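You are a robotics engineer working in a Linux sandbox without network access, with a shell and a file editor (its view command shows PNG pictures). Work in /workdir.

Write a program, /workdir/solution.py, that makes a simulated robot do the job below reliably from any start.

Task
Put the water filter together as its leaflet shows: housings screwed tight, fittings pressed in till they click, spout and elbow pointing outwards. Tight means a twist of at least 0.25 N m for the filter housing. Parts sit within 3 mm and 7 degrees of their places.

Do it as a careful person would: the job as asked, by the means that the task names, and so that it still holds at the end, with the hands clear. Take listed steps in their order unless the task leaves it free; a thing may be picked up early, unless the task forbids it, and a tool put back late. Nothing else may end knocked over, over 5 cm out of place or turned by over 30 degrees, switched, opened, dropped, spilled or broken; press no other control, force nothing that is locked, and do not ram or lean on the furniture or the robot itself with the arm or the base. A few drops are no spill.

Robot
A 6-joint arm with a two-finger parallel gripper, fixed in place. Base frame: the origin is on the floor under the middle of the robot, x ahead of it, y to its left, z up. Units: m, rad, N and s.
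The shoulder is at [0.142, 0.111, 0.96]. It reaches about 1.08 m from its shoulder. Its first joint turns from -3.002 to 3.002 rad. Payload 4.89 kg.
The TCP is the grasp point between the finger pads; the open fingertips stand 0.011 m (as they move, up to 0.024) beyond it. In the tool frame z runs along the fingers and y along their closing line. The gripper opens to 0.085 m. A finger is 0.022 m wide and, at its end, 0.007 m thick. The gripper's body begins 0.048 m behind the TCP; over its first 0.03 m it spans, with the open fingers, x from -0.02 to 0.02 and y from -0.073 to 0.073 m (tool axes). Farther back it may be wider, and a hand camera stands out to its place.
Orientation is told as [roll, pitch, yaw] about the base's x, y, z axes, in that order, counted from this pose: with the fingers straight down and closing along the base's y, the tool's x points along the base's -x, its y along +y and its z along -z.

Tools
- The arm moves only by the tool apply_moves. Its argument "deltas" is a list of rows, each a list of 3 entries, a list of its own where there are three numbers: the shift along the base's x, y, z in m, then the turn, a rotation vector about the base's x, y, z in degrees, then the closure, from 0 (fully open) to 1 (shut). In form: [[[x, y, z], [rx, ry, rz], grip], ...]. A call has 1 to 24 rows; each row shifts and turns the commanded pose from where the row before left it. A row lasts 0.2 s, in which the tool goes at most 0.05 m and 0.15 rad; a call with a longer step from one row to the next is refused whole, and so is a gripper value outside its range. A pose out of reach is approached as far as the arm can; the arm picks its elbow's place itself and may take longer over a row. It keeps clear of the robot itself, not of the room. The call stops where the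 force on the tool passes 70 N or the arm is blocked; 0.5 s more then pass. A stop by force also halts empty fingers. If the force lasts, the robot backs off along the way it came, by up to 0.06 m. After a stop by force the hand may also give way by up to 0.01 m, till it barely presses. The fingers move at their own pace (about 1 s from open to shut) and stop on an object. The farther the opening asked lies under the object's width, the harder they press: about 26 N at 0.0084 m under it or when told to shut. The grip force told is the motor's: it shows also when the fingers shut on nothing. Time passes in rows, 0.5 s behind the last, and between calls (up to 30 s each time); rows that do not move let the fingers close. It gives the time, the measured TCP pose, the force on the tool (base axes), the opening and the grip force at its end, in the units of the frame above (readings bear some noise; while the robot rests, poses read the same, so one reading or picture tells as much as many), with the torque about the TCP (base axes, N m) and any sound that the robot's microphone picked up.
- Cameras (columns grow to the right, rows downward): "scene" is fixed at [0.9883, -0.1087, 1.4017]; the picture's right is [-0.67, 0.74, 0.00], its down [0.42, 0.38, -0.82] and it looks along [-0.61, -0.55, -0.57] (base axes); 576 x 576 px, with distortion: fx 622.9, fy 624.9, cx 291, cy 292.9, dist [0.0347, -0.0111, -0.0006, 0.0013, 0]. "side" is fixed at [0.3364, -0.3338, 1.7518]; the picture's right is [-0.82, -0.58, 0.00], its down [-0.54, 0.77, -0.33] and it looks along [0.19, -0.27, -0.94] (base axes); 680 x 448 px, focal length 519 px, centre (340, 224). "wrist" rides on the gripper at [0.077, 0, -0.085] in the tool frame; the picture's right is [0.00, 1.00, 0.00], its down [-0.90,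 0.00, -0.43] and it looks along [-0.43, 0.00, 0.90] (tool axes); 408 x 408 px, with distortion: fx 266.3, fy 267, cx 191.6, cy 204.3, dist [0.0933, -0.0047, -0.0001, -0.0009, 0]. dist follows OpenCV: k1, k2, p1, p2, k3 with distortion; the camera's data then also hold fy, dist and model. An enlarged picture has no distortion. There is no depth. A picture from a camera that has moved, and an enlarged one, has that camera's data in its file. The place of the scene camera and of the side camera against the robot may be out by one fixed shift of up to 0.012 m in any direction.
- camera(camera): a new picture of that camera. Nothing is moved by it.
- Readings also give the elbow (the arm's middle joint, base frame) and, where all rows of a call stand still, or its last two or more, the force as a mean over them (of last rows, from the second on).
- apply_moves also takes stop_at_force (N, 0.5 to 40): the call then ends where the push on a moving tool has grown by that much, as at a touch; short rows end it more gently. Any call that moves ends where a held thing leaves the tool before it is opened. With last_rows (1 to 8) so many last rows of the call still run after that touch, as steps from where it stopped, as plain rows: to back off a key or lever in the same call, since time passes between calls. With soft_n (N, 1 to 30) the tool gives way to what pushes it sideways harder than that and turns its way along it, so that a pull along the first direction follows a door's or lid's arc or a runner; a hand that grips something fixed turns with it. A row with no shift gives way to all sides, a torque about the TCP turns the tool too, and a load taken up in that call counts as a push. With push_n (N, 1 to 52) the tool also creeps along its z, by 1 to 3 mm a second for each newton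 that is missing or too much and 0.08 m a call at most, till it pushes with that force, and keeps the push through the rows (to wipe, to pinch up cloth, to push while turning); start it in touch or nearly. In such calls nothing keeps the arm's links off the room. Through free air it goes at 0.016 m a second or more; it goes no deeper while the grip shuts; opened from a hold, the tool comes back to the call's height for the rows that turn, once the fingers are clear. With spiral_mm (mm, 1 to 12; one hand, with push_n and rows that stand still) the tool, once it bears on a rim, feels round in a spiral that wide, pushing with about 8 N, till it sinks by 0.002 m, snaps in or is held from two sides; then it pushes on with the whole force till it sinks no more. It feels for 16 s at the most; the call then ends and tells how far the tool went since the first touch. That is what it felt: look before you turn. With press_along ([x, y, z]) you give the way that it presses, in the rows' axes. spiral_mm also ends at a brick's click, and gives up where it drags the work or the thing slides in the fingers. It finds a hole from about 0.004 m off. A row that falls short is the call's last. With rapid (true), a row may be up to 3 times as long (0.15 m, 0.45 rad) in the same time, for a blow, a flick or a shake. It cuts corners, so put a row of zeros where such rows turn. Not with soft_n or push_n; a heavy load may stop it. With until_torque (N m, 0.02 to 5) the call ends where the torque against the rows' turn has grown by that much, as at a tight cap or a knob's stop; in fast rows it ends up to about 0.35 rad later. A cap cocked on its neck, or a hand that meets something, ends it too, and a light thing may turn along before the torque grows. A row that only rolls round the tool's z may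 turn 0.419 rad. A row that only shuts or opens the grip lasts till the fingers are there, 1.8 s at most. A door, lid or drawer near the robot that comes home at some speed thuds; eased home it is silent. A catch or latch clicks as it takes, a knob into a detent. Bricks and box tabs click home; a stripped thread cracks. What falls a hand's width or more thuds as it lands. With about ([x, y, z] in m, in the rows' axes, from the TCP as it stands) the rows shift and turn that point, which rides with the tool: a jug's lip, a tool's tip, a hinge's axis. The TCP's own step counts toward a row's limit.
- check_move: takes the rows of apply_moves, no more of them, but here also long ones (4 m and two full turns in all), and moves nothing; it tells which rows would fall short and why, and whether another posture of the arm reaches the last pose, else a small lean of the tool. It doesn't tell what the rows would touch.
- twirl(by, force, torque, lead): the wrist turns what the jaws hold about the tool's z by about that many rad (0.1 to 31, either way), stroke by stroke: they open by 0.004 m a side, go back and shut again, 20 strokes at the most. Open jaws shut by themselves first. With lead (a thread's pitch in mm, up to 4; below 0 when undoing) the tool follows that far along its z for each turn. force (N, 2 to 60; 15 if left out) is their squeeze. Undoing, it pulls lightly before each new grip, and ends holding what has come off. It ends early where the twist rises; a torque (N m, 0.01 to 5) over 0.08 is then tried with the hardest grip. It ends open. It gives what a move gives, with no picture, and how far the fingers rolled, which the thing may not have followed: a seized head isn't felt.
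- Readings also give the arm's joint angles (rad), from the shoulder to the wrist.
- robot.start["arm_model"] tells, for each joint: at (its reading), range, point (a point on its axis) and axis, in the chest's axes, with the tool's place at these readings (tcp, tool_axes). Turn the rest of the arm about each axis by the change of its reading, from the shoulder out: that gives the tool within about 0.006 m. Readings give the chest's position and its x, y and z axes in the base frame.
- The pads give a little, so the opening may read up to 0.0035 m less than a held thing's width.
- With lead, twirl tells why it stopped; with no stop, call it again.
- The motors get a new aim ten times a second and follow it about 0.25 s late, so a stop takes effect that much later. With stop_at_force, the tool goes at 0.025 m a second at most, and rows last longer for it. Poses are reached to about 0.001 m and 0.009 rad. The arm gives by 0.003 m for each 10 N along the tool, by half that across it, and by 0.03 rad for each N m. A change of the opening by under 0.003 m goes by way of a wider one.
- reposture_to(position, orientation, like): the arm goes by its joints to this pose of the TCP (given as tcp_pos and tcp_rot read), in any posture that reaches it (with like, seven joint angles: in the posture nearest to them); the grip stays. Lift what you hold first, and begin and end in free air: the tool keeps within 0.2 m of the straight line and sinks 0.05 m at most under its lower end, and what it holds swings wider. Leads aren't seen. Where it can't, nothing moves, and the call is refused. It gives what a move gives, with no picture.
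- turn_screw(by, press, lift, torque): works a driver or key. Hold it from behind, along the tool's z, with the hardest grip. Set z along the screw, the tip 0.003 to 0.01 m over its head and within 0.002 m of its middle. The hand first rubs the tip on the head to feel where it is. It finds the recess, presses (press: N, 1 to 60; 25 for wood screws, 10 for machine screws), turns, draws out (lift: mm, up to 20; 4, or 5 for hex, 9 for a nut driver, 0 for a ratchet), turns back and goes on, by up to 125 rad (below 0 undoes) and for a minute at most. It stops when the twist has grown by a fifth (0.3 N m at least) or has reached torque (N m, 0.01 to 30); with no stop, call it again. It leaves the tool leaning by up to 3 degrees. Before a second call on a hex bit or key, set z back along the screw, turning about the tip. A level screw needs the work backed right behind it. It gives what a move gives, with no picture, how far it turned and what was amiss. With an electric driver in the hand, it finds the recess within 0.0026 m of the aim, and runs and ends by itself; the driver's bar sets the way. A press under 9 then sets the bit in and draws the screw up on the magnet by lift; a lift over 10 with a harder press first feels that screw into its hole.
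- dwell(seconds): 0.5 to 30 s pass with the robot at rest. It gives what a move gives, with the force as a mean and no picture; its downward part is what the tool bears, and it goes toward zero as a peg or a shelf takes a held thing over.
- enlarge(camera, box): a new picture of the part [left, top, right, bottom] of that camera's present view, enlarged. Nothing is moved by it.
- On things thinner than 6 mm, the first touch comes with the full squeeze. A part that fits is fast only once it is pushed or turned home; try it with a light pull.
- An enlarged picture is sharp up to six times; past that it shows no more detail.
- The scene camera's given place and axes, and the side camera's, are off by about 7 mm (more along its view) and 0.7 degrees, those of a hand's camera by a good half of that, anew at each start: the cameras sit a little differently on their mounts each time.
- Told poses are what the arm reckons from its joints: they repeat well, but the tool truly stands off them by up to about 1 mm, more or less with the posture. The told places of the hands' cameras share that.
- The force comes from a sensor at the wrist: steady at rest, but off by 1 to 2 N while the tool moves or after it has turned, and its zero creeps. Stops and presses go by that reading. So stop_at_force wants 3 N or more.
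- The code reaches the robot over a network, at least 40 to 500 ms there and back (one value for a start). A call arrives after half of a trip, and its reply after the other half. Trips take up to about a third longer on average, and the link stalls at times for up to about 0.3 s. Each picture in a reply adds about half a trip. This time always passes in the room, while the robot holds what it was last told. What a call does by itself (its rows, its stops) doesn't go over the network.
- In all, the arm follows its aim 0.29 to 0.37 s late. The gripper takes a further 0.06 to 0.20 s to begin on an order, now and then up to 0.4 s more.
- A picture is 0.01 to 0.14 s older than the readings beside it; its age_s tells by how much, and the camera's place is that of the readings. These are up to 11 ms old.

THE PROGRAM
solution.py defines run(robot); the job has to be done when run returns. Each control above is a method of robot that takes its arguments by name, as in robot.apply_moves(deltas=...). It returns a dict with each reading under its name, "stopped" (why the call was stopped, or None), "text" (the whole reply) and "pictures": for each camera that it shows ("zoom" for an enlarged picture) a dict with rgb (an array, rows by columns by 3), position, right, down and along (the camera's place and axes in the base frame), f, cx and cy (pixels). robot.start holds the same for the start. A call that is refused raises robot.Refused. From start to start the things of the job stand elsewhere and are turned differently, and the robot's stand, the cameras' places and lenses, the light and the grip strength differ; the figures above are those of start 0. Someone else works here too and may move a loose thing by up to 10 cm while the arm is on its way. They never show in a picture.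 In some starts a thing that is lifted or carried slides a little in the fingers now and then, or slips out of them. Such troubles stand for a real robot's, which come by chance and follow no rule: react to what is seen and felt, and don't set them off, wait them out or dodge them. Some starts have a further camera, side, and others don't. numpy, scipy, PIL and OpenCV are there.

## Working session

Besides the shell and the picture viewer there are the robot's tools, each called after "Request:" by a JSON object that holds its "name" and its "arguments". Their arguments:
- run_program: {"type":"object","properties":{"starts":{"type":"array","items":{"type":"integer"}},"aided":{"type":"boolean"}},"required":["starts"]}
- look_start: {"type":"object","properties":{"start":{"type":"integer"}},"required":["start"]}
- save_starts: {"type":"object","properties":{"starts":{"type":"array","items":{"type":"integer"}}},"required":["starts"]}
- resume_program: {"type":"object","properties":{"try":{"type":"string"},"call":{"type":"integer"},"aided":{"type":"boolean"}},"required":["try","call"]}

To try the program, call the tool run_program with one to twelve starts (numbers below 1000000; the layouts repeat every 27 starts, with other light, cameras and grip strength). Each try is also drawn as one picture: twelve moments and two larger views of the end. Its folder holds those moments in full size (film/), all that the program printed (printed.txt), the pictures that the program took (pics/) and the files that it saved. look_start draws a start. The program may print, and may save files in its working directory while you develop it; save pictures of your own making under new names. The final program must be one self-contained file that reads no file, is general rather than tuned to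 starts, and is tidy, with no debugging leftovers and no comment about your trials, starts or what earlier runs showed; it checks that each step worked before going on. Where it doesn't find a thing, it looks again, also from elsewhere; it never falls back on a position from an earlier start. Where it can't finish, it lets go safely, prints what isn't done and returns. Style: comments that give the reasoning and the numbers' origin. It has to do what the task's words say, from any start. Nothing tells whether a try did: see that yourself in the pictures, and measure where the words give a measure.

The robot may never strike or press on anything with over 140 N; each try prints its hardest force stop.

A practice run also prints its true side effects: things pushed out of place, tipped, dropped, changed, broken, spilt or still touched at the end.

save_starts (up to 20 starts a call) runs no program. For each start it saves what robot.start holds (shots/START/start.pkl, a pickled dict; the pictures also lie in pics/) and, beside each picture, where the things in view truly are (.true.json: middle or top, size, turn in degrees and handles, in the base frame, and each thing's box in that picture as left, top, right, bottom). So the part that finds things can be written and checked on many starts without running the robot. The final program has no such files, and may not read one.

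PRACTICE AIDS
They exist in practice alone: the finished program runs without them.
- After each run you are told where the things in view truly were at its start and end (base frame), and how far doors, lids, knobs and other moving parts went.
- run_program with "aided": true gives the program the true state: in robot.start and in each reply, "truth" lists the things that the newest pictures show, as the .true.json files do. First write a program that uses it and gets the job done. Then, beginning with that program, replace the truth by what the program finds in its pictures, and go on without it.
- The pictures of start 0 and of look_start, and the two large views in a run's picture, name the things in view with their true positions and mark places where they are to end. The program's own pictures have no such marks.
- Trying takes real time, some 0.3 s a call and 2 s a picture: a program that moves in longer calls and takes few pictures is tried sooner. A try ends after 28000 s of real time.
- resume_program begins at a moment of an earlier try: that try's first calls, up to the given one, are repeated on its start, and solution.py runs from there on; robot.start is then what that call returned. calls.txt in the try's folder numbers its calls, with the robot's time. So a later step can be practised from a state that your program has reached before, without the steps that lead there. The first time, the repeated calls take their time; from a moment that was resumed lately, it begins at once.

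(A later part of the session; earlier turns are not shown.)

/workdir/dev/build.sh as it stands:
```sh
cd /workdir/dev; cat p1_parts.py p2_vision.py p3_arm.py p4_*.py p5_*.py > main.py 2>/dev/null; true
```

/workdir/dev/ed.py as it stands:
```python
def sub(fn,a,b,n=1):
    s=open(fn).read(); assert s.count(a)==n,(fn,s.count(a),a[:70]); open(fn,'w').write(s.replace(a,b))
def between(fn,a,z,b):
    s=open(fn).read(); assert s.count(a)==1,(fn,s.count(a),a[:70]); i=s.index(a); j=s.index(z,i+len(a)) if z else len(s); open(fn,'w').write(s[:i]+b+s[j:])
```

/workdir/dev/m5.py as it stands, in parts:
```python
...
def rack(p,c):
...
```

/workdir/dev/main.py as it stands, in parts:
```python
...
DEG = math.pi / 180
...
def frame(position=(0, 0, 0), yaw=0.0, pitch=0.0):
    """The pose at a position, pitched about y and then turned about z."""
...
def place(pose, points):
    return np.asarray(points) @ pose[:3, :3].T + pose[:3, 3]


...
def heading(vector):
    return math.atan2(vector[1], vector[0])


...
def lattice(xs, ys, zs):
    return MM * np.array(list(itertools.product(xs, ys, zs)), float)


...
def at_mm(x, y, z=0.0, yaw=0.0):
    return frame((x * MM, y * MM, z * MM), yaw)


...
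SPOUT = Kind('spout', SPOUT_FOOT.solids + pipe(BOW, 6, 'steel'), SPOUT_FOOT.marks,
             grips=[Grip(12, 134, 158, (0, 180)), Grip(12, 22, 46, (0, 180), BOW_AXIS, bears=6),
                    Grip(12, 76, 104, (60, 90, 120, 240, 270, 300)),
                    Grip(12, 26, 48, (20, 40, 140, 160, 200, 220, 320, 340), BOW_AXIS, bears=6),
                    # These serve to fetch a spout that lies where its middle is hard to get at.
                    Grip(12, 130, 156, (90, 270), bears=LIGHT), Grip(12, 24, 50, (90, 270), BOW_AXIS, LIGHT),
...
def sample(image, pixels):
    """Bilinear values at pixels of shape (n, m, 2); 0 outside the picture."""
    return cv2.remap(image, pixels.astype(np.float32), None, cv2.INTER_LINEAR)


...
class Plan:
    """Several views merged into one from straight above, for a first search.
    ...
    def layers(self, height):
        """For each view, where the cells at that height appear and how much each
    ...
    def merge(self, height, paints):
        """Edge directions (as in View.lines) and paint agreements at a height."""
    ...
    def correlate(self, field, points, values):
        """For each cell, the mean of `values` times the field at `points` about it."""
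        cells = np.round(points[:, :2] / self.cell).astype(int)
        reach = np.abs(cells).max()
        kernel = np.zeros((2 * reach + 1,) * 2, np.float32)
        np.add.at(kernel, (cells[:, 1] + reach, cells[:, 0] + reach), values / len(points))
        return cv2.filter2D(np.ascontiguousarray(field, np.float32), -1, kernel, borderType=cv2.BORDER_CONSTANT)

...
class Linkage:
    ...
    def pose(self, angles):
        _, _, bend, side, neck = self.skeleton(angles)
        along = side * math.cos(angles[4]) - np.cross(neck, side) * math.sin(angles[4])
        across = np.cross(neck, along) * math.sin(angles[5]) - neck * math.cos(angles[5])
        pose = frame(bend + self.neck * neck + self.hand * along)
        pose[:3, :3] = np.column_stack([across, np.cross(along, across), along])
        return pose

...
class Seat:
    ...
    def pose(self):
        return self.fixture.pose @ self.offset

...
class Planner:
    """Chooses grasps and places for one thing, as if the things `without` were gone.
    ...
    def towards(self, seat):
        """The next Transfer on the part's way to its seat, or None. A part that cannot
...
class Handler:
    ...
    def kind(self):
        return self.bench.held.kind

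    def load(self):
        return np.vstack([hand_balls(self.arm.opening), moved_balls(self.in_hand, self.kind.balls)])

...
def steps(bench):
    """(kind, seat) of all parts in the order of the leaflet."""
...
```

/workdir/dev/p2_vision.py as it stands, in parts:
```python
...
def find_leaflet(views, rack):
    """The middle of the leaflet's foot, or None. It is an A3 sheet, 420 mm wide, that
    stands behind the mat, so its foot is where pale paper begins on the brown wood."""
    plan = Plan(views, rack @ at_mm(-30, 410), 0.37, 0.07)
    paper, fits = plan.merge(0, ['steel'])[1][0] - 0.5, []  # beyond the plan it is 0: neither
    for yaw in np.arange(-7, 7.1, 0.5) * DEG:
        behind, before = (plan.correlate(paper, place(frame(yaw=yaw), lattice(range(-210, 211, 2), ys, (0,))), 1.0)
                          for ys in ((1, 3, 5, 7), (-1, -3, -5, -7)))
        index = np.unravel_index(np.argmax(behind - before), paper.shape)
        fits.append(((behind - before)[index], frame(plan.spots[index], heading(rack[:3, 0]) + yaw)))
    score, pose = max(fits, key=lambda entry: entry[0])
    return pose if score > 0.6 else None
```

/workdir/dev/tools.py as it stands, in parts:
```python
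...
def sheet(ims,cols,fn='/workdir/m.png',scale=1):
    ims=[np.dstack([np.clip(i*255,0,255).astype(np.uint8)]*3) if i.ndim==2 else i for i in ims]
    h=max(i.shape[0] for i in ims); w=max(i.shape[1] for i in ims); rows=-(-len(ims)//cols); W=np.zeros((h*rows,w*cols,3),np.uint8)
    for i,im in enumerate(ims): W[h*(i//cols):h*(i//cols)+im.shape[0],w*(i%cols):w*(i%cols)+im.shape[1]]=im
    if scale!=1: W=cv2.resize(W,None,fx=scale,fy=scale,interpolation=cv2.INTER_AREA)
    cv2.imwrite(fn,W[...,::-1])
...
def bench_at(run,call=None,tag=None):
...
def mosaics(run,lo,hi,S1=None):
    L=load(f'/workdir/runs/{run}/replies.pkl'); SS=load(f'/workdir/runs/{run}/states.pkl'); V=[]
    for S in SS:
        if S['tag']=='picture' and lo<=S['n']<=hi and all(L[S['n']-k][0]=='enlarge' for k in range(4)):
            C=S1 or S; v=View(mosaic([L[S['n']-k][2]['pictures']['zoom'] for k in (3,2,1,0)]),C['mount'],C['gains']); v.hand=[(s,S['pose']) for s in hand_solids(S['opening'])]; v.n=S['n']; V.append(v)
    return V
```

```bash
cd /workdir/dev; cat p4_c_hand.py
```

```text
# --------------------------------------------------------------------------
# Handling: taking a part, watching it in the fingers and setting it in
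# --------------------------------------------------------------------------

SQUEEZE = 10 * MM  # the grip is at its hardest from 8.4 mm under a part's width on
WHOLE = 1.0  # a span that gives the hand camera's whole view
# Where to try next when a part has come down on the rim, as (level, closing line) in mm.
# Chamfers catch about 1.4 mm. The fingers centre a part on their closing line, while
# across it lies the camera's line of sight, along which a fit is weakest.
DIPS = ((0, 0), (1.6, 0), (-1.6, 0), (3.2, 0), (-3.2, 0), (0.8, 1.6), (-0.8, -1.6),
        (-1.6, 1.6), (1.6, -1.6), (4.8, 0), (-4.8, 0))
TIGHT = 0.4  # N m; 0.25 is asked for, and the wrist's reading is not exact
# Freedom of a part along (level, closing line, up): as the fingers shut on it
# while it rests, and later, when it can only slide down or swing between the pads.
SETTLING = (1.5 * MM, 0.5 * MM, FIXED, 0.5 * DEG, 0.5 * DEG, 2 * DEG)
SLIDING = (0.3 * MM, 0.2 * MM, 6 * MM, 0.3 * DEG, 6 * DEG, 3 * DEG)
SWINGING = (0.3 * MM, 0.2 * MM, 0.5 * MM, 0.7 * DEG, 2 * DEG, 0.5 * DEG)


class Handler:
    """Carries out one Transfer at a time."""

    def __init__(self, bench):
        self.bench, self.arm = bench, bench.arm
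        self.move = None
        self.aim = bench.arm.pose  # the tool's pose at the end of the move that is under way
        self.taken_at = None  # the tool's pose when the fingers shut
        self.in_hand = None  # the held part's pose in the tool frame
        self.first_fit = None

    @property
    def kind(self):
        return self.bench.held.kind

    def load(self):
        return np.vstack([hand_balls(self.arm.opening), moved_balls(self.in_hand, self.kind.balls)])

    def has_part(self):
        """Empty fingers shut by the whole SQUEEZE."""
        return self.arm.opening > self.move.hold.grip.width - 0.7 * SQUEEZE

    def fits(self, tool, end):
        """Whether the hand can be at a tool pose at all and open there, with no margin."""
        angles = self.arm.linkage.joints(tool)
        if angles is None:
            return False
        balls = np.vstack(self.arm.body(tool, angles, sweep(self.move.hold.grip.width, end.play)))
        return min(over_table(balls), self.bench.obstacles().gap(balls)) > -0.5 * MM

    def check_grip(self):
        if not self.has_part():
            raise Trouble('the fingers are empty')

    def look_in_hand(self):
        centre = place(self.arm.pose @ self.in_hand, self.kind.centre)
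        return self.arm.picture(centre, 2.4 * self.kind.radius + 30 * MM)

    def pad_axes(self):
        """The level direction between the pads, their closing line, and up between them."""
        closing = self.arm.pose[:3, 1]
        level = unit(np.cross(closing, UP))
        return np.column_stack([level, closing, np.cross(level, closing)])

    def fit_in_hand(self, view, in_hand, sigma, others=()):
        """The held part's pose in the tool frame, fitted to a view."""
        tool = self.arm.pose
        return inv(tool) @ refine([view], self.kind, tool @ in_hand, sigma, others, (8, 5, 3, 2),
                                  self.pad_axes(), self.move.hold.middle)

    def take(self, thing, move):
        """Come down on a part, after a last look at it from right above, and grip it."""
        arm, bench, kind, hold = self.arm, self.bench, thing.kind, move.hold
        thing.pose, self.aim = move.source.pose, move.source.pose @ hold.tool
        arm.fingers(hold.grip.width + 2 * move.source.play)
        above = headroom(kind, thing.pose, hold) * UP
        bench.go(shifted(thing.pose @ hold.tool, above))
        moved = bench.check([arm.picture(thing.centre, WHOLE)])
        if moved:
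            raise Trouble(f'a {moved[0].kind.name} seems to have moved')
        view, others = arm.picture(thing.centre, 2.4 * kind.radius + 30 * MM), bench.cover(thing.centre, [thing])
        pose = refine([view], kind, thing.pose, (2 * MM, 2 * MM, FIXED, FIXED, FIXED, 2 * DEG), others,
                      (10, 6, 3, 2), pivot=hold.middle)
        if edge_match(view, kind, pose, others)[0] < GONE:
            raise Trouble('it does not show under the hand')
        thing.pose, tool = pose, pose @ hold.tool
        arm.move(shifted(tool, above))
        if arm.feel(tool, 5) and arm.pose[2, 3] > tool[2, 3] + 1.5 * MM:
            arm.move(shifted(tool, above))
            raise Trouble('the hand met something on its way down')
        arm.fingers(hold.grip.width - SQUEEZE)
        bench.held, self.move, self.taken_at, self.in_hand = thing, move, arm.pose, inv(hold.tool)
        self.check_grip()
        view = self.look_in_hand()
        # The fingers centre the part on their closing line; otherwise it stays where it was.
        in_hand = inv(arm.pose) @ thing.pose
        in_hand[1, 3] -= place(in_hand, hold.middle)[1]
        self.in_hand = self.fit_in_hand(view, in_hand, SETTLING, others)
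        self.first_fit = self.fit_in_hand(view, self.in_hand, SLIDING, others)

    def watch(self):
        """Note how the part has slid: down as the hand is turned now, or as it was when
        it took the part. Only the change since the first fit counts, so that errors of
        the part's model cancel. It has to better the match by 0.06, which is more than a
        change of light does. Paint is left out, since it fails in the hand's shadow."""
        def score(in_hand):
            return edge_match(view, self.kind, self.arm.pose @ in_hand)[0]

        self.check_grip()
        view, now, then = self.look_in_hand(), -self.arm.pose[2, :3], -self.taken_at[2, :3]
        sight = unit(place(self.in_hand, self.kind.centre) - CAMERA[:3, 3])
        # A slide along the line of sight does not show, so it is left to the DIPS.
        downs = [now] + [down for down in (unit(now + then), then) if down @ now < 0.97 and down @ sight < 0.9]
        fit = max((self.fit_in_hand(view, shifted(self.first_fit, drop * MM * down), SLIDING)
                   for down in downs for drop in (0, 1.5, 3, 5, 7, 10, 14)), key=score)
        unmoved = max(score(self.first_fit), score(self.in_hand)) + 0.06
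        if max(score(fit), unmoved) < GONE:
            raise Trouble('it does not show in the fingers')
        if score(fit) > unmoved:
            self.in_hand, self.first_fit = fit @ inv(self.first_fit) @ self.in_hand, fit

    def watch_foot(self, view):
        """Fit the foot of a spout that is held high up, where half a degree of swing is enough to
        miss the hole. A slide shows only in the collar's size, so each one is tried in turn."""
        def fitted(seed):
            tube = [(solid, seed) for solid in SPOUT.solids[2:]]
            fit = refine([view], SPOUT_FOOT, seed, SWINGING, tube, (5, 3, 2), self.pad_axes(), middle)
            return edge_match(view, SPOUT_FOOT, fit, tube)[0] + 0.06 * (seed is pose), fit

        pose, middle = self.arm.pose @ self.in_hand, self.move.hold.middle
        seeds = [shifted(pose, drop * MM * UP) for drop in range(-15, 16, 3)]
        seeds = [swung(seed, middle, SPOUT_FOOT.centre, (slide(view, SPOUT_FOOT, seed, 12 * MM)[1] - seed)[:3, 3])
                 for seed in seeds]
        score, fit = max(map(fitted, [pose] + seeds), key=lambda entry: entry[0])
        if score < FOUND:
            raise Trouble('its foot does not show where it should')
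        self.in_hand = inv(self.arm.pose) @ fit

    def sight(self, view, seat):
        """The shift with which a view shows a seat. It holds the arm's own error at this
        posture, which is the same for the part in the hand."""
        fixture, spot = seat.fixture, seat.offset[:3, 3]
        others = self.bench.cover(seat.pose[:3, 3], [fixture])
        if self.bench.held:
            others += posed([Thing(self.kind, self.arm.pose @ self.in_hand)])
        pose = refine([view], fixture.kind, fixture.pose, (1.5 * MM, 1.5 * MM, FIXED, FIXED, FIXED, 0.1 * DEG),
                      others, (8, 5, 3, 2), pivot=spot)
        return place(pose, spot) - place(fixture.pose, spot)

    def line_up(self, height, dip=(0, 0)):
        """Look at the part and at its seat, and bring it over the seat at a height.
        Returns the tool's pose with the part home."""
        arm, seat, target = self.arm, self.move.seat, self.move.target.pose
        self.watch()
        if seat.depth:
            view = arm.picture(seat.pose[:3, 3], 0.13)
            if self.kind is SPOUT and self.move.hold.middle[2] > 0.12:
                self.watch_foot(view)
            target = shifted(target, self.sight(view, seat) + self.pad_axes()[:, :2] @ dip * MM * (1, 1, 0))
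        home = target @ inv(self.in_hand)
        if self.kind.stem and not self.fits(home, self.move.target):
            # The hand has no room to make up for all of the part's swing. A stem goes in
            # 2 degrees askew too, and how it points matters only in a port.
            swing = turn_between(target, self.move.target.pose @ self.move.hold.tool @ self.in_hand)
            most = np.array([2, 2, 2 if seat.clicks else 20]) * DEG
            home = twist(turn=np.clip(swing, -most, most), about=target[:3, 3]) @ home
        if not self.fits(home, self.move.target):
            raise Trouble('it has slid too far in the fingers')
        if arm.feel(shifted(home, height * UP), 6, 4 * MM):
            raise Trouble('it met something over its seat')
        return home

    def bring(self):
        """Lift the part gently, since its stem may be in a hole, and take it to its seat."""
        arm, move = self.arm, self.move
        out = move.source.pose[:3, 2] if stands(move.source.pose) else UP
        arm.move(shifted(arm.pose, (self.kind.stem + 5 * MM) * out), 5 * MM)
        self.check_grip()
        self.aim = move.target.pose @ move.hold.tool
        first, *later = move.seat.stations
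        self.bench.go(shifted(move.target.pose, first * UP) @ inv(self.in_hand), self.load())
        for height in later:
            if arm.feel(shifted(self.line_up(first), height * UP), 5, 4 * MM):
                raise Trouble('it met something over its seat')

    def set_in(self):
        """Lower the part by feel until it is home in its seat. A harder push is kept for a
        part that is past the chamfers, which are 2.4 mm deep together, since on the rim it
        would flip out of the fingers."""
        arm, seat = self.arm, self.move.seat
        rim = seat.depth
        for dip in DIPS:
            home = self.line_up(seat.depth + 4 * MM, dip)
            arm.heard = ''
            left = self.press(home, seat.force)
            rim = min(max(rim, left), seat.depth + 1 * MM)
            if 'snap' not in arm.heard and 0.5 * seat.depth < left < rim - 2.4 * MM:
                left = self.press(home, seat.force + 4)
            is_in = left < max(0.5 * seat.depth, 3 * MM)
            if 'snap' not in arm.heard and is_in and (seat.clicks or seat.force > 6 and left > 1 * MM):
                self.press(home, 18)
            if 'snap' in arm.heard or is_in and not seat.clicks:
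                return
            arm.move(shifted(home, seat.stations[-1] * UP), 5 * MM)
        raise Trouble('it does not go into its seat')

    def press(self, home, force):
        """Go down to a touch, and return how far from home that is. The aim lies deeper,
        since the arm gives by 0.3 mm for each newton and a slide may have been misjudged."""
        touched = self.arm.feel(shifted(home, -(13 + 0.3 * force) * MM * UP), force, 1.5 * MM)
        if 'snap' not in self.arm.heard:
            self.check_grip()
            if not touched:
                raise Trouble('it met nothing where its seat should be')
        return self.arm.pose[2, 3] - home[2, 3]

    def let_go(self, end):
        """Open the fingers and rise clear of the part, which rests at that End now."""
        arm, thing, hold = self.arm, self.bench.held, self.move.hold
        self.bench.held, thing.pose = None, end.pose
        arm.fingers(max(arm.opening, hold.grip.width + 2 * end.play))
        rise = headroom(thing.kind, arm.pose @ self.in_hand, hold)
        if end.back:
            arm.move(arm.pose @ frame(-end.back * UP), 10 * MM)
        arm.move(shifted(arm.pose, rise * UP), 10 * MM)

    def origin(self):
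        """The seat from which the held part was taken; its stem may have been in a hole."""
        bench, pose = self.bench, self.move.source.pose
        block = bench.block
        fixture = block if block.pose is not None and norm((block.pose - pose)[:2, 3]) < 10 * MM else bench.rack
        sunk = stands(pose) and pose[2, 3] > TABLE + 3 * MM
        return Seat(fixture, inv(fixture.pose) @ pose, sunk * self.kind.stem / MM)

    def give_back(self):
        """After trouble: put a held part back where it was taken, or note that it is gone."""
        arm, bench, thing = self.arm, self.bench, self.bench.held
        if thing is None:
            return
        try:
            self.check_grip()
            self.move = self.move._replace(target=self.move.source, seat=self.origin())
            self.bring()
            self.set_in()
        except Trouble:
            if self.has_part():  # however it sits in the fingers, the hand itself fits there
                bench.go(shifted(self.taken_at, (self.kind.stem + 20 * MM) * UP), self.load())
                arm.feel(shifted(self.taken_at, -3 * MM * UP), 5)
        if self.has_part():
            self.let_go(self.move.source)
        else:
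            bench.held, thing.pose, thing.was_at = None, None, place(arm.pose @ self.in_hand, thing.kind.centre)
            arm.fingers(self.move.hold.grip.width + 2 * self.move.source.play)

    def shove(self, thing, tool, stroke):
        """Push a part along the bench with the shut fingertips, and stop if it jams."""
        arm = self.arm
        above, self.aim = (thing.heights[1] - TABLE + 12 * MM) * UP, tool
        arm.fingers(0)
        self.bench.go(shifted(tool, above))
        if not arm.feel(tool, 5):
            arm.feel(shifted(tool, stroke), 6)
            thing.pushed = (arm.pose - tool)[:3, 3] * (1, 1, 0)
            thing.pose = shifted(thing.pose, thing.pushed)
            arm.move(shifted(arm.pose, -2 * MM * unit(stroke)))
        arm.move(shifted(arm.pose, above), 10 * MM)

    def twirl(self, by, torque):
        """Turn the held housing on its thread. Returns how far, and whether the twist stopped it."""
        arm = self.arm
        stopped = arm.take(arm.robot.twirl(by=by, force=25, torque=torque, lead=math.copysign(PITCH, by)))
        arm.pose = arm.measured()
        arm.set_opening(arm.opening)
        return abs(arm.reply.get('fingers rolled', 0)), 'torque asked for' in str(stopped)

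    def screw(self):
        """Screw the held housing down. One that binds long before the end of its thread
        is cocked; it is undone again, so that it can be lifted off for a new try."""
        full = 2 * math.pi * THREAD / PITCH
        rolled, tight = self.twirl(1.8 * full, TIGHT)
        if not tight or rolled < 0.7 * full:
            self.twirl(-min(rolled, full) - 2, 2 * TIGHT)
            self.let_go(self.move.target)
            raise Trouble(f'it did not get tight as it should, after {rolled:.1f} rad')
        end = self.move.target
        self.move = self.move._replace(target=end._replace(pose=shifted(end.pose, -THREAD * MM * UP)))
```

```bash
cd /workdir/dev; cat p5_job.py; cat devrun.py
```

```text
# --------------------------------------------------------------------------
# The job
# --------------------------------------------------------------------------

ATTEMPTS, PATIENCE = 16, 4  # moves and retries for one part, and repeats of one trouble


def steps(bench):
    """(kind, seat) of all parts in the order of the leaflet."""
    base = bench.base
    for x, y in NECKS.values():
        yield SEAL, Seat(base, at_mm(x, y, PLATE_TOP), NECK_TOP - PLATE_TOP, 4)
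    for paint, (x, y) in NECKS.items():
        yield CARTRIDGES[paint], Seat(base, at_mm(x, y, NECK_TOP), SPIGOT_TOP - NECK_TOP, 6)
    for paint in NECKS:
        cartridge = bench.things[LOOSE.index(CARTRIDGES[paint])]
        yield BUNG, Seat(cartridge, at_mm(0, 0, CARTRIDGE_TOP - BUNG_STEM), BUNG_STEM, 8)
    # A housing is first lined up over the bung, and is set down on the start of its thread.
    start = HOUSING_FOOT + THREAD
    for x, y in NECKS.values():
        yield HOUSING, Seat(base, at_mm(x, y, start), NECK_TOP - start, 4, (133,))
    # The spout's port is at the base's +x end and the elbow's at its -x end.
    for kind, paint, yaw in ((METER, 'black', None), (STOPPER, 'red', None), (VALVE, 'orange', None),
                             (SPOUT, 'steel', 0.0), (ELBOW, 'blue', math.pi)):
        yield kind, Seat(base, at_mm(*PORTS[paint], PORT_TOP - STEM, yaw or 0.0), STEM, 10,
                         yaws=ANY_WAY if yaw is None else AIMED, clicks=True)


def is_upright(hold):
    """Whether the tool's z lies on the part's axis, as it must for screwing."""
    return hold.family[2:] == (0, 0)


class Job:
    def __init__(self, robot):
        self.robot, self.arm = robot, Arm(robot)
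        self.bench = Bench(self.arm)
        self.handler = Handler(self.bench)

    def choose(self, kind, seat):
        """The loose part of a kind that is easiest to bring to a seat."""
        def cost(thing):
            move = Planner(self.bench, thing).transfer(seat)
            return (move.cost if move else 10) + 5 * len(self.bench.on_top(thing, thing.pose))

        things = [thing for thing in self.bench.loose() if thing.kind is kind]
        if not things:
            raise Missing('it is nowhere to be seen')
        return min(things, key=cost) if len(things) > 1 else things[0]

    def blocker(self, thing, seat):
        """A loose part that lies on the thing or on its seat, or None."""
        return next(iter(self.bench.on_top(thing, thing.pose) + self.bench.on_top(thing, seat.pose)), None)

    def make_way(self, thing, wish, spots, depth=2):
        """Put aside a loose part near the spots without which `wish(planner)` would find a
        move for the thing, or else push the thing out into the open, or else make way for
        such a push. False if none of that works."""
        bench = self.bench
        near = [other for spot in spots for other in bench.neighbours(thing, spot)] if depth else []
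        count = next((count for count in range(len(near)) if wish(Planner(bench, thing, near[:count + 1]))), None)
        if count is not None and self.put_aside(
                near[count], lambda: wish(Planner(bench, thing, near[:count])), depth - 1):
            return True
        push = Planner(bench, thing).shove()
        if push:
            self.handler.shove(thing, *push)
            return True
        return wish is not Planner.shove and self.make_way(thing, Planner.shove, spots[:1], depth)

    def carry_out(self, thing, move):
        handler = self.handler
        handler.take(thing, move)
        handler.bring()
        handler.set_in()

    def put_aside(self, thing, is_clear, depth=1):
        """Move a part away, if possible to where `is_clear()` comes true. False if it cannot be moved."""
        def helps(move):
            now, thing.pose = thing.pose, move.target.pose
            clear = is_clear()
            thing.pose = now
            return clear

        self.bench.confirm(thing)
        moves = Planner(self.bench, thing).asides()
        if not moves:
            return self.make_way(thing, Planner.asides, [thing.centre], depth)
        move = next(filter(helps, moves), moves[0])
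        self.carry_out(thing, move)
        self.handler.let_go(move.target)
        return True

    def screw_down(self, thing, seat):
        """Tighten a housing that stands on its thread, with a new grip if it was held aslant."""
        if not is_upright(self.handler.move.hold):
            self.handler.let_go(self.handler.move.target)
            move = Planner(self.bench, thing).transfer(None, only=is_upright)
            if move is None:
                raise Trouble('the hand does not reach straight over it')
            self.handler.take(thing, move._replace(seat=seat))
        self.handler.screw()

    def inspect(self, thing, seat):
        """Look from aslant whether a part sits in its seat as it should. The task allows
        3 mm and 7 degrees; a part of that is left for the error of the look."""
        bench, kind, views = self.bench, thing.kind, []
        for _ in range(3):
            view = bench.look(thing.centre, 0.19 + kind.radius, 2.4 * kind.radius + 70 * MM, 40 * DEG, views, thing)
            views.append(view)
            home, others = shifted(thing.pose, self.handler.sight(view, seat)), bench.cover(thing.centre, [thing])
            fits = [refine([view], kind, shifted(home, rise * MM * UP), SEATED, others, pivot=(0, 0, 0))
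                    for rise in range(0, 21, 2)]
            score, fit = max(((match(view, kind, fit, others)[0], fit) for fit in fits), key=lambda entry: entry[0])
            turn = tilt(fit) if kind.is_round else norm(turn_between(home, fit))
            if score > FOUND and abs(fit[2, 3] - home[2, 3]) < 2.2 * MM and turn < 5 * DEG:
                return
        raise Trouble('it does not seem to sit right')

    def advance(self, kind, seat, hold_back):
        """Make one move towards getting a part of a kind into a seat. With `hold_back` the
        last move, into the seat, is left out. True if there is nothing more to do."""
        def wish(planner):
            return planner.towards(seat)

        bench = self.bench
        thing = self.choose(kind, seat)
        bench.confirm(thing)
        other = self.blocker(thing, seat)
        if other and self.put_aside(other, lambda: not self.blocker(thing, seat) and wish(Planner(bench, thing))):
            return False
        # What cannot be taken off a part slides off as that is lifted; a seat has to be free.
        if bench.on_top(thing, seat.pose):
            raise Trouble('something lies on its seat')
        move = wish(Planner(bench, thing))
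        if move is None:
            if not self.make_way(thing, wish, [thing.centre, seat.pose[:3, 3]]):
                raise Trouble('found no way to take it')
            return False
        if hold_back and move.seat is seat:
            return True
        self.carry_out(thing, move)
        if move.seat is not seat:
            self.handler.let_go(move.target)
            return False
        if kind is HOUSING:
            self.screw_down(thing, seat)
        # What has clicked or is tight stays in, whatever the look shows: a pull would lift the base.
        thing.mounted = seat.filled = seat.clicks or kind is HOUSING
        self.handler.let_go(self.handler.move.target)
        if kind is HOUSING:
            bench.follow_base()
        self.inspect(thing, seat)
        thing.mounted = seat.filled = True
        return True

    def mount(self, kind, seat, hold_back=False):
        """Get a part into a seat, starting afresh after any trouble; True if it is in."""
        troubles, upset, self.bench.mishaps = Counter(), False, []
        for _ in range(ATTEMPTS):
            try:
                self.handler.give_back()
                self.bench.recover(kind)
                if upset:
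                    self.bench.follow_base()
                upset = False
                if self.advance(kind, seat, hold_back):
                    break
            except (Trouble, self.robot.Refused) as trouble:
                print(f'{kind.name}: {trouble}')
                troubles[str(trouble)] += 2 if isinstance(trouble, Missing) else 1
                self.bench.mishaps.append(self.handler.aim)
                upset = True
            if seat.filled or max(troubles.values(), default=0) >= PATIENCE:
                break
        return seat.filled

    def stand_clear(self):
        """End with the hand empty, open and well above the filter."""
        self.handler.give_back()
        self.bench.look(self.bench.base.centre, 0.42)
        self.arm.fingers(FULL_OPEN)

    def persist(self, action):
        """Do something, again if there is trouble; True if it was done."""
        for _ in range(PATIENCE):
            try:
                action()
                return True
            except (Trouble, self.robot.Refused) as trouble:
                print(trouble)
        return False


def run(robot):
    job = Job(robot)
    to_do = list(steps(job.bench))
    if job.persist(job.bench.explore):
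        while to_do:
            if to_do[0][0] is SPOUT:  # the elbow is stood up before the tall spout is in the way
                job.mount(*to_do[1], hold_back=True)
            if not job.mount(*to_do[0]):
                break
            to_do.pop(0)
        job.persist(job.stand_clear)
    print('Not done: ' + ', '.join(kind.name for kind, _ in to_do) if to_do else 'The filter is assembled.')
"""dev only: runs main with logging against the truth, and state snapshots."""
import sys,time,pickle,os,traceback; sys.path.insert(0,'/workdir/dev')
import main; from main import *
from rec import Recorder
NAMES={'spout':'swan neck spout','valve':'valve spindle','seal':'housing seal','bung':'cartridge bung','housing':'filter housing'}
class Ctx: job=None; truth=None; r=None; log=None; t0=0
def say(*a):
    Ctx.log.write('%4d %4.0f '%(Ctx.r.n,Ctx.r.time)+' '.join(str(x) for x in a)+'\n'); Ctx.log.flush()
def f(v,k=1e3): return '['+' '.join('%.1f'%(x*k) for x in np.ravel(v))+']'
def vs(kind,pose):
    T=[t for t in (Ctx.r.truth or []) if t['name']==NAMES.get(kind.name,kind.name)]
    if not T or pose is None: return ''
    c=place(pose,kind.centre); t=min(T,key=lambda t:norm(c-t['centre']))
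    return 'err'+f(c-t['centre'])+' tilt %.0f/%.0f'%(tilt(pose)/DEG,t['tilt'])
def state():
    j=Ctx.job; b=j.bench; h=j.handler; al=[b.base,b.rack,b.rods]+b.things
    return dict(n=Ctx.r.n,poses=[t.pose for t in al],mounted=[t.mounted for t in al],held=al.index(b.held) if b.held else None,in_hand=h.in_hand,first_fit=h.first_fit,
        middle=h.move.hold.middle if h.move else None,leaflet=b.leaflet,mount=j.arm.mount,gains=j.arm.gains,pose=j.arm.pose,closure=j.arm.closure,opening=j.arm.opening)
def snap(tag,**k):
    with open('states.pkl','ab') as o: pickle.dump(dict(state(),tag=tag,**k),o)
def wrap_(cls,name,after=None,before=None):
    fn=getattr(cls,name)
    def w(s,*a,**k):
        b=before(s,*a,**k) if before else None
        try: r=fn(s,*a,**k)
        except Trouble as e:
            if not hasattr(e,'seen'): e.seen=1; say('TROUBLE in',name,e); snap('trouble')
            raise
        if after: after(s,r,b,*a,**k)
        return r
    setattr(cls,name,w)
scores=[]
def install():
    m0=main.match; e0=main.edge_match
    def match_(*a,**k):
        r=m0(*a,**k); scores.append(r); return r
    def edge_(*a,**k):
        r=e0(*a,**k)
        if sys._getframe(1).f_code.co_name!='match': scores.append(r)
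        return r
    main.match=match_; main.edge_match=edge_
    best=lambda:'best %.2f'%max([s for s,_ in scores],default=0)
    clear=lambda *a,**k:scores.clear()
    wrap_(Arm,'picture',lambda s,r,b,*a,**k:snap('picture',caller=sys._getframe(2).f_code.co_name))
    wrap_(Bench,'explore',lambda s,r,b:[say('mount',f(s.arm.mount[:3,3]),'leaflet',s.leaflet is not None and f((inv(s.rack.pose)@s.leaflet)[:2,3]))]+[say('INIT',t.kind.name,'LOST' if t.pose is None else f(t.centre)+vs(t.kind,t.pose)) for t in [s.base]+s.things])
    wrap_(Bench,'search',lambda s,r,b,*a,**k:say('search; lost:',[t.kind.name for t in s.lost()]))
    wrap_(Bench,'check',lambda s,r,b,*a:r and say('check lost',[t.kind.name for t in r]))
    wrap_(Bench,'study',lambda s,r,b,t:say('study',t.kind.name,r is not None,best(),'moved'+f(place(r,t.kind.centre)-b)+vs(t.kind,r) if r is not None else f(b)),lambda s,t:(clear(),t.centre)[1])
    wrap_(Bench,'follow_base',lambda s,r,b:say('  base',best(),f((s.base.pose-b)[:2,3]),'%.1f'%(turn_between(b,s.base.pose)[2]/DEG),vs(BASE,s.base.pose)),lambda s:(clear(),s.base.pose)[1])
    def pre_take(s,t,m):
        say('take',t.kind.name,'cost %.1f'%m.cost,'%d,%d,%d,%.0f'%(*m.hold.family[:3],m.hold.family[3]*1e3),'lean %.0f,%.0f'%tuple(tilt(e.pose@m.hold.tool@DOWN)/DEG for e in (m.source,m.target)),'play',m.source.play,'->',m.seat and (m.seat.fixture.kind.name,f(m.seat.offset[:3,3]))); clear()
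    wrap_(Handler,'take',lambda s,r,b,t,m:say('  hover',f((t.pose-m.source.pose)[:2,3]),'open %.1f/%.1f'%(s.arm.reply['opening']*1e3,m.hold.grip.width*1e3),'settle',f(place(s.arm.pose@s.in_hand,t.kind.centre)-t.centre),f(turn_between(t.pose,s.arm.pose@s.in_hand),1/DEG),'score %.2f'%scores[-1][0],vs(t.kind,s.arm.pose@s.in_hand)),pre_take)
    wrap_(Handler,'watch',lambda s,r,b:say('  watch',best(),'slid',f(place(s.arm.pose@s.in_hand,s.kind.centre)-place(s.arm.pose@b,s.kind.centre)),f(turn_between(s.arm.pose@b,s.arm.pose@s.in_hand),1/DEG),'open %.1f'%(s.arm.reply['opening']*1e3),vs(s.kind,s.arm.pose@s.in_hand)),lambda s:(clear(),s.in_hand)[1])
    wrap_(Handler,'sight',lambda s,r,b,*a:say('  sight',f(r[:2])))
    wrap_(Handler,'press',lambda s,r,b,home,force:say('  press',force,'left',f((s.arm.pose-home)[:3,3]),'F',f(s.arm.reply['ft_force'],1),repr(s.arm.heard.split()[-3:])))
    wrap_(Handler,'screw')
    wrap_(Arm,'take',lambda s,r,b,reply:'strokes' in reply and say('  twirl',reply.get('fingers rolled'),reply['strokes'],r,'z %.1f'%(reply['tcp_pos'][2]*1e3-b*1e3),reply.get('heard','')),lambda s,reply:s.pose[2,3])
    for n in ('bring','set_in','line_up','let_go','give_back'): wrap_(Handler,n)
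    t0=main.refine
    wrap_(Job,'inspect',lambda s,r,b,t,seat:say('  inspect ok',best(),vs(t.kind,t.pose)),clear)
    wrap_(Job,'advance'); wrap_(Handler,'shove',lambda s,r,b,t,tool,shift:say('  dragged',t.kind.name,f(shift),f(t.centre-b)),lambda s,t,*a:t.centre)
    wrap_(Job,'mount',lambda s,r,b,k,seat,**kw:(say('MOUNT',k.name,r,kw or '','real %.0f'%(time.time()-Ctx.t0)),snap('mounted')),lambda s,k,seat,**kw:snap('begin'))
    i0=Job.__init__
    def init(s,robot): i0(s,robot); Ctx.job=s
    Job.__init__=init
def begin(robot):
    Ctx.r=Recorder(robot); Ctx.log=open('log.txt','w'); Ctx.t0=time.time(); install(); return Ctx.r
def full(robot,limit=None):
    r=begin(robot)
    if limit:
        s0=main.steps; main.steps=lambda b:list(s0(b))[limit if isinstance(limit,slice) else slice(limit)]
    try: main.run(r)
    except Exception: say(traceback.format_exc()); print(traceback.format_exc()[-600:])
    print('sim %.0f real %.0f'%(r.time,time.time()-Ctx.t0))
def resumed(robot,run,call,limit=None):
    from rec import load
    S=[s for s in load(f'/workdir/runs/{run}/states.pkl') if s['n']==call][-1]
    first=load(f'/workdir/runs/{run}/replies.pkl')[0][2]
    r=begin(robot); now=r.start; r.start=first
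    j=Job(r); j.arm.reply=now; b=j.bench
    for t,p,m in zip([b.base,b.rack,b.rods]+b.things,S['poses'],S['mounted']): t.pose,t.mounted=p,m
    j.arm.mount,j.arm.gains,j.arm.pose,j.arm.closure=S['mount'],S['gains'],S['pose'],S['closure']
    b.leaflet=S.get('leaflet'); r.n=call; j.arm.linkage.lamp=place(b.rack.pose,LAMP_AT)
    try:
        for k,seat in list(steps(b))[sum(S['mounted']):limit]:
            if not j.mount(k,seat): break
        j.persist(j.stand_clear)
    except Exception: say(traceback.format_exc()); print(traceback.format_exc()[-600:])
```

```bash
cd /workdir/dev; cat > x.py <<'E'
from tools import *
import main
runs='028_start28 028_start32 028_start33 028_start36 028_start39 028_start41 028_start42 029_start43 029_start54 029_start56 029_start58 030_start61 030_start62 030_start65 033_start44 033_start45 033_start47 033_start48 033_start46 033_start49 033_start50 033_start23'.split()
ims=[]
def fl(views,rack,cx,hx):
    plan = Plan(views, rack @ at_mm(cx, 410), hx, 0.07)
    paper, fits = plan.merge(0, ['steel'])[1][0] - 0.5, []
    for yaw in np.arange(-7, 7.1, 0.5) * DEG:
        behind, before = (plan.correlate(paper, place(frame(yaw=yaw), lattice(range(-210, 211, 2), ys, (0,))), 1.0)
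                          for ys in ((1, 3, 5, 7), (-1, -3, -5, -7)))
        index = np.unravel_index(np.argmax(behind - before), paper.shape)
        fits.append(((behind - before)[index], frame(plan.spots[index], heading(rack[:3, 0]) + yaw)))
    return max(fits, key=lambda entry: entry[0])
for run in runs:
    SS=load(f'/workdir/runs/{run}/states.pkl'); S=[s for s in SS if s['tag']=='picture' and not np.allclose(s['mount'],np.eye(4))][0]
    b=bench_at(run,S['n']); V=mosaics(run,1,S['n']-1,S)
    out=run
    for cx,hx in ((-30,.37),(-30,.42)):
        s,p=fl(V,b.rack.pose,cx,hx); q=inv(b.rack.pose)@p
        out+='  %.2f %s %.1f'%(s,(q[:2,3]*1e3).round(),heading(q[:3,0])/DEG)
    print(out,flush=True)
    if run.endswith('41'):
        P=Plan(V,b.rack.pose@at_mm(0,410),.46,.09,.001)
        pap=P.merge(0,['steel'])[1][0]
        ims.append(np.ascontiguousarray(np.dstack([(pap*200).astype(np.uint8)]*3)[::-1]))
        acc=0;W=1e-6
        for v,px,w in P.layers(0):
            acc=acc+w[...,None]*sample(v.rgb,px); W=W+w
        ims.append(np.ascontiguousarray((acc/W[...,None]).astype(np.uint8)[::-1]))
sheet(ims,1)
E
OMP_NUM_THREADS=1 python x.py
```

```text
028_start28  0.80 [-24. 412.] 4.5  0.80 [-24. 412.] 4.5
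028_start32  0.76 [-10. 410.] -0.5  0.76 [-10. 410.] -0.5
028_start33  0.69 [-30. 390.] -2.0  0.69 [-30. 390.] -2.0
028_start36  0.74 [-112.  418.] -4.5  0.74 [-112.  418.] -4.5
028_start39  0.66 [  8. 402.] 0.5  0.66 [  8. 402.] 0.5
028_start41  0.58 [-144.  414.] -2.5  0.58 [-144.  414.] -2.5
028_start42  0.75 [ -2. 424.] -1.0  0.75 [ -2. 424.] -1.0
029_start43  0.75 [ 30. 396.] -0.5  0.75 [ 30. 396.] -0.5
029_start54  0.77 [-78. 418.] -0.5  0.77 [-78. 418.] -0.5
029_start56  0.70 [-84. 414.] -3.5  0.70 [-84. 414.] -3.5
029_start58  0.81 [-24. 410.] -3.0  0.81 [-24. 410.] -3.0
030_start61  0.77 [-58. 416.] -3.0  0.77 [-58. 416.] -3.0
030_start62  0.83 [-98. 410.] -2.0  0.83 [-98. 410.] -2.0
030_start65  0.75 [  4. 414.] -4.0  0.75 [  4. 414.] -4.0
033_start44  0.81 [-44. 424.] -2.0  0.81 [-44. 424.] -2.0
033_start45  0.62 [ 60. 404.] 1.5  0.62 [ 60. 404.] 1.5
033_start47  0.72 [ 16. 428.] -0.5  0.72 [ 16. 428.] -0.5
033_start48  0.71 [-28. 414.] 0.5  0.71 [-28. 414.] 0.5
033_start46  0.74 [-78. 418.] -4.0  0.74 [-78. 418.] -4.0
033_start49  0.80 [ 40. 404.] 2.0  0.80 [ 40. 404.] 2.0
033_start50  0.63 [-114.  404.] -7.0  0.63 [-114.  404.] -7.0
033_start23  0.74 [-114.  404.] -7.0  0.74 [-114.  404.] -7.0
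```

View /workdir/m.png

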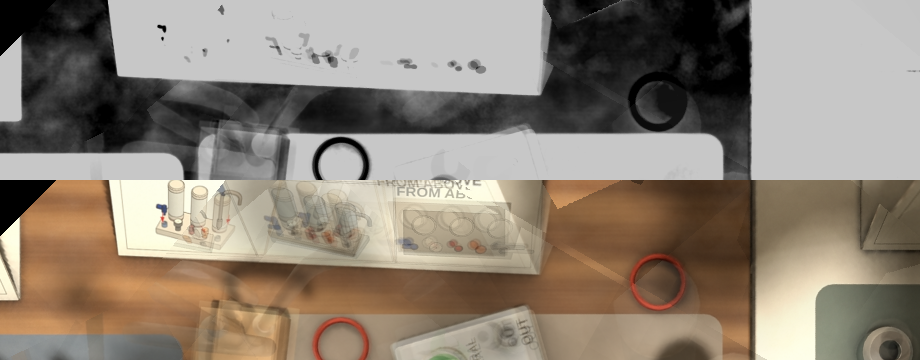

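```bash
cd /workdir/dev; python - <<'E'
from ed import *
sub('p2_vision.py',"for yaw in np.arange(-7, 7.1, 0.5) * DEG:","for yaw in np.arange(-12, 12.1, 0.5) * DEG:")
sub('p2_vision.py',"return pose if score > 0.6 else None","return pose if score > 0.4 else None  # 1 would be a flawless edge; sheen pales the wood")
E
sh build.sh; cat > x.py <<'E'
from tools import *
import main
run='033_start48'
SS=load(f'/workdir/runs/{run}/states.pkl'); S=[s for s in SS if s['tag']=='picture' and not np.allclose(s['mount'],np.eye(4))][0]
b=bench_at(run,S['n']); V=mosaics(run,1,S['n']-1,S); lf=find_leaflet(V,b.rack.pose)
b=bench_at(run,539); b.leaflet=lf
t=[t for t in b.things if t.kind is SPOUT][0]; print(np.round(inv(b.rack.pose)@t.pose,3))
seat=[s for k,s in steps(b) if k is SPOUT][0]
T=time.time(); m=Planner(b,t).towards(seat); print(m and (m.cost,m.hold.family,m.seat.fixture.kind.name,m.seat.offset[:3,3]),time.time()-T)
for run in ('033_start50','033_start23'):
    SS=load(f'/workdir/runs/{run}/states.pkl'); S=[s for s in SS if s['tag']=='picture' and not np.allclose(s['mount'],np.eye(4))][0]
    b=bench_at(run,S['n']); V=mosaics(run,1,S['n']-1,S); q=inv(b.rack.pose)@find_leaflet(V,b.rack.pose); print(q[:2,3],heading(q[:3,0])/DEG)
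E
OMP_NUM_THREADS=1 python x.py; cat t_replay.py; grep -n "" ../runs/033_start49/log.txt | head -40
```

```text
[[ 0.117  0.029  0.993 -0.19 ]
 [ 0.993 -0.003 -0.117  0.383]
 [ 0.     1.    -0.03   0.011]
 [ 0.     0.     0.     1.   ]]
(np.float64(4.212394753915114), (2, 270, -75, np.float64(0.0)), 'spout block', array([0.    , 0.    , 0.0158])) 2.251664161682129
[-0.114  0.404] -7.499999999999997
[-0.114  0.404] -7.9999999999999964
"""dev only: replay a recorded run through main, with time and memory."""
import sys,time,resource,faulthandler,pickle
import main; from main import *
from rec import load
class Done(BaseException): pass
class Replay:
    class Refused(Exception): pass
    def __init__(s,run):
        s.f=open(f'/workdir/runs/{run}/replies.pkl','rb'); s.start=pickle.load(s.f)[2]; s.n=0; s.t=time.process_time()
    def __getattr__(s,name):
        def call(**k):
            s.n+=1; dt=time.process_time()-s.t
            if dt>1.5: print(s.n,name,'cpu %.1f'%dt,'rss %d MB'%(resource.getrusage(0).ru_maxrss/1024),flush=True)
            try: n,kk,r=pickle.load(s.f)
            except EOFError: print('end of record at',s.n,name); raise Done
            if n!=name: print('diverged at',s.n,name,n); raise Done
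            s.t=time.process_time(); return r
        return call
if __name__=='__main__':
    faulthandler.dump_traceback_later(int(sys.argv[2]) if len(sys.argv)>2 else 200,exit=True)
    try: main.run(Replay(sys.argv[1]))
    except Done: pass
    print('rss %d MB'%(resource.getrusage(0).ru_maxrss/1024),'cpu',time.process_time())
1:  40   31 search; lost: ['spout']
2:  59   86 study spout False best 0.39 [604.7 1013.8 765.0]
3:  63   92 study spout False best 0.40 [637.7 1013.3 761.2]
4:  63   92 search; lost: ['spout']
5:  97  130 study spout False best 0.67 [593.2 456.4 775.6]
6:  97  130 search; lost: ['spout']
7: 132  174 study spout False best 0.55 [583.3 427.5 776.1]
8: 136  182 study spout False best 0.86 [650.0 531.7 763.4]
9: 136  182 search; lost: ['spout']
10: 172  233 study spout False best 1.17 [593.2 524.1 775.0]
11: 172  233 search; lost: ['spout']
12: 206  274 study spout False best 0.50 [325.1 407.6 748.6]
13: 210  283 study spout False best 0.35 [392.0 397.8 748.6]
14: 210  283 search; lost: ['spout']
15: 210  283 mount [3.2 -2.5 -11.8]
16: 210  283 INIT filter base [557.4 485.7 771.0]err[0.4 -1.3 -0.0] tilt 0/0
17: 210  283 INIT housing [384.4 257.1 808.5]err[0.4 -0.9 -0.5] tilt 0/0
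18: 210  283 INIT housing [566.6 252.1 808.5]err[0.6 -0.9 -0.5] tilt 0/0
19: 210  283 INIT housing [658.9 270.8 808.5]err[-0.1 -1.2 -0.5] tilt 0/0
20: 210  283 INIT sediment cartridge [627.3 700.4 789.0]err[0.3 -1.6 -0.0] tilt 0/0
21: 210  283 INIT carbon cartridge [481.6 709.8 789.0]err[0.6 -0.2 -0.0] tilt 0/0
22: 210  283 INIT mineral cartridge [418.1 738.2 789.0]err[0.1 -0.8 -0.0] tilt 0/0
23: 210  283 INIT spout block [582.6 1014.4 755.0]
24: 210  283 INIT spout LOST
25: 210  283 INIT pressure meter [488.9 290.4 759.5]err[0.9 -0.6 -0.5] tilt 0/0
26: 210  283 INIT valve [443.9 412.3 757.0]
27: 210  283 INIT flush stopper [444.2 354.4 756.0]err[0.2 -0.6 -0.0] tilt 0/0
28: 210  283 INIT inlet elbow [675.9 375.9 760.3]err[9.9 -4.1 9.3] tilt 180/68
29: 210  283 INIT bung [343.0 515.2 749.5]err[-0.0 -0.8 0.5] tilt 0/0
30: 210  283 INIT bung [330.0 334.3 749.5]err[0.0 -0.7 0.5] tilt 0/0
31: 210  283 INIT bung [449.2 471.1 749.5]err[0.2 -0.9 0.5] tilt 0/0
32: 210  283 INIT seal [603.8 774.4 742.8]err[0.8 -0.6 -0.2] tilt 0/0
33: 210  283 INIT seal [697.0 361.3 742.8]err[0.0 -0.7 -0.2] tilt 0/0
34: 210  283 INIT seal [690.2 511.4 742.8]err[0.2 -0.6 -0.2] tilt 0/0
35: 214  295 study seal True best 0.91 moved[-0.2 0.3 0.0]err[0.0 -0.3 -0.2] tilt 0/0
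36: 214  295 take seal cost 1.6 0,0,0,0 lean 0,0 play 0.006 -> ('filter base', '[-88.0 27.0 28.0]')
37: 217  302 check lost ['seal']
38: 217  302 TROUBLE in take a seal seems to have moved
39: 231  319 study seal True best 0.87 moved[0.1 -0.0 0.0]err[0.1 -0.9 -0.2] tilt 0/0
40: 231  319 search; lost: ['spout']
```

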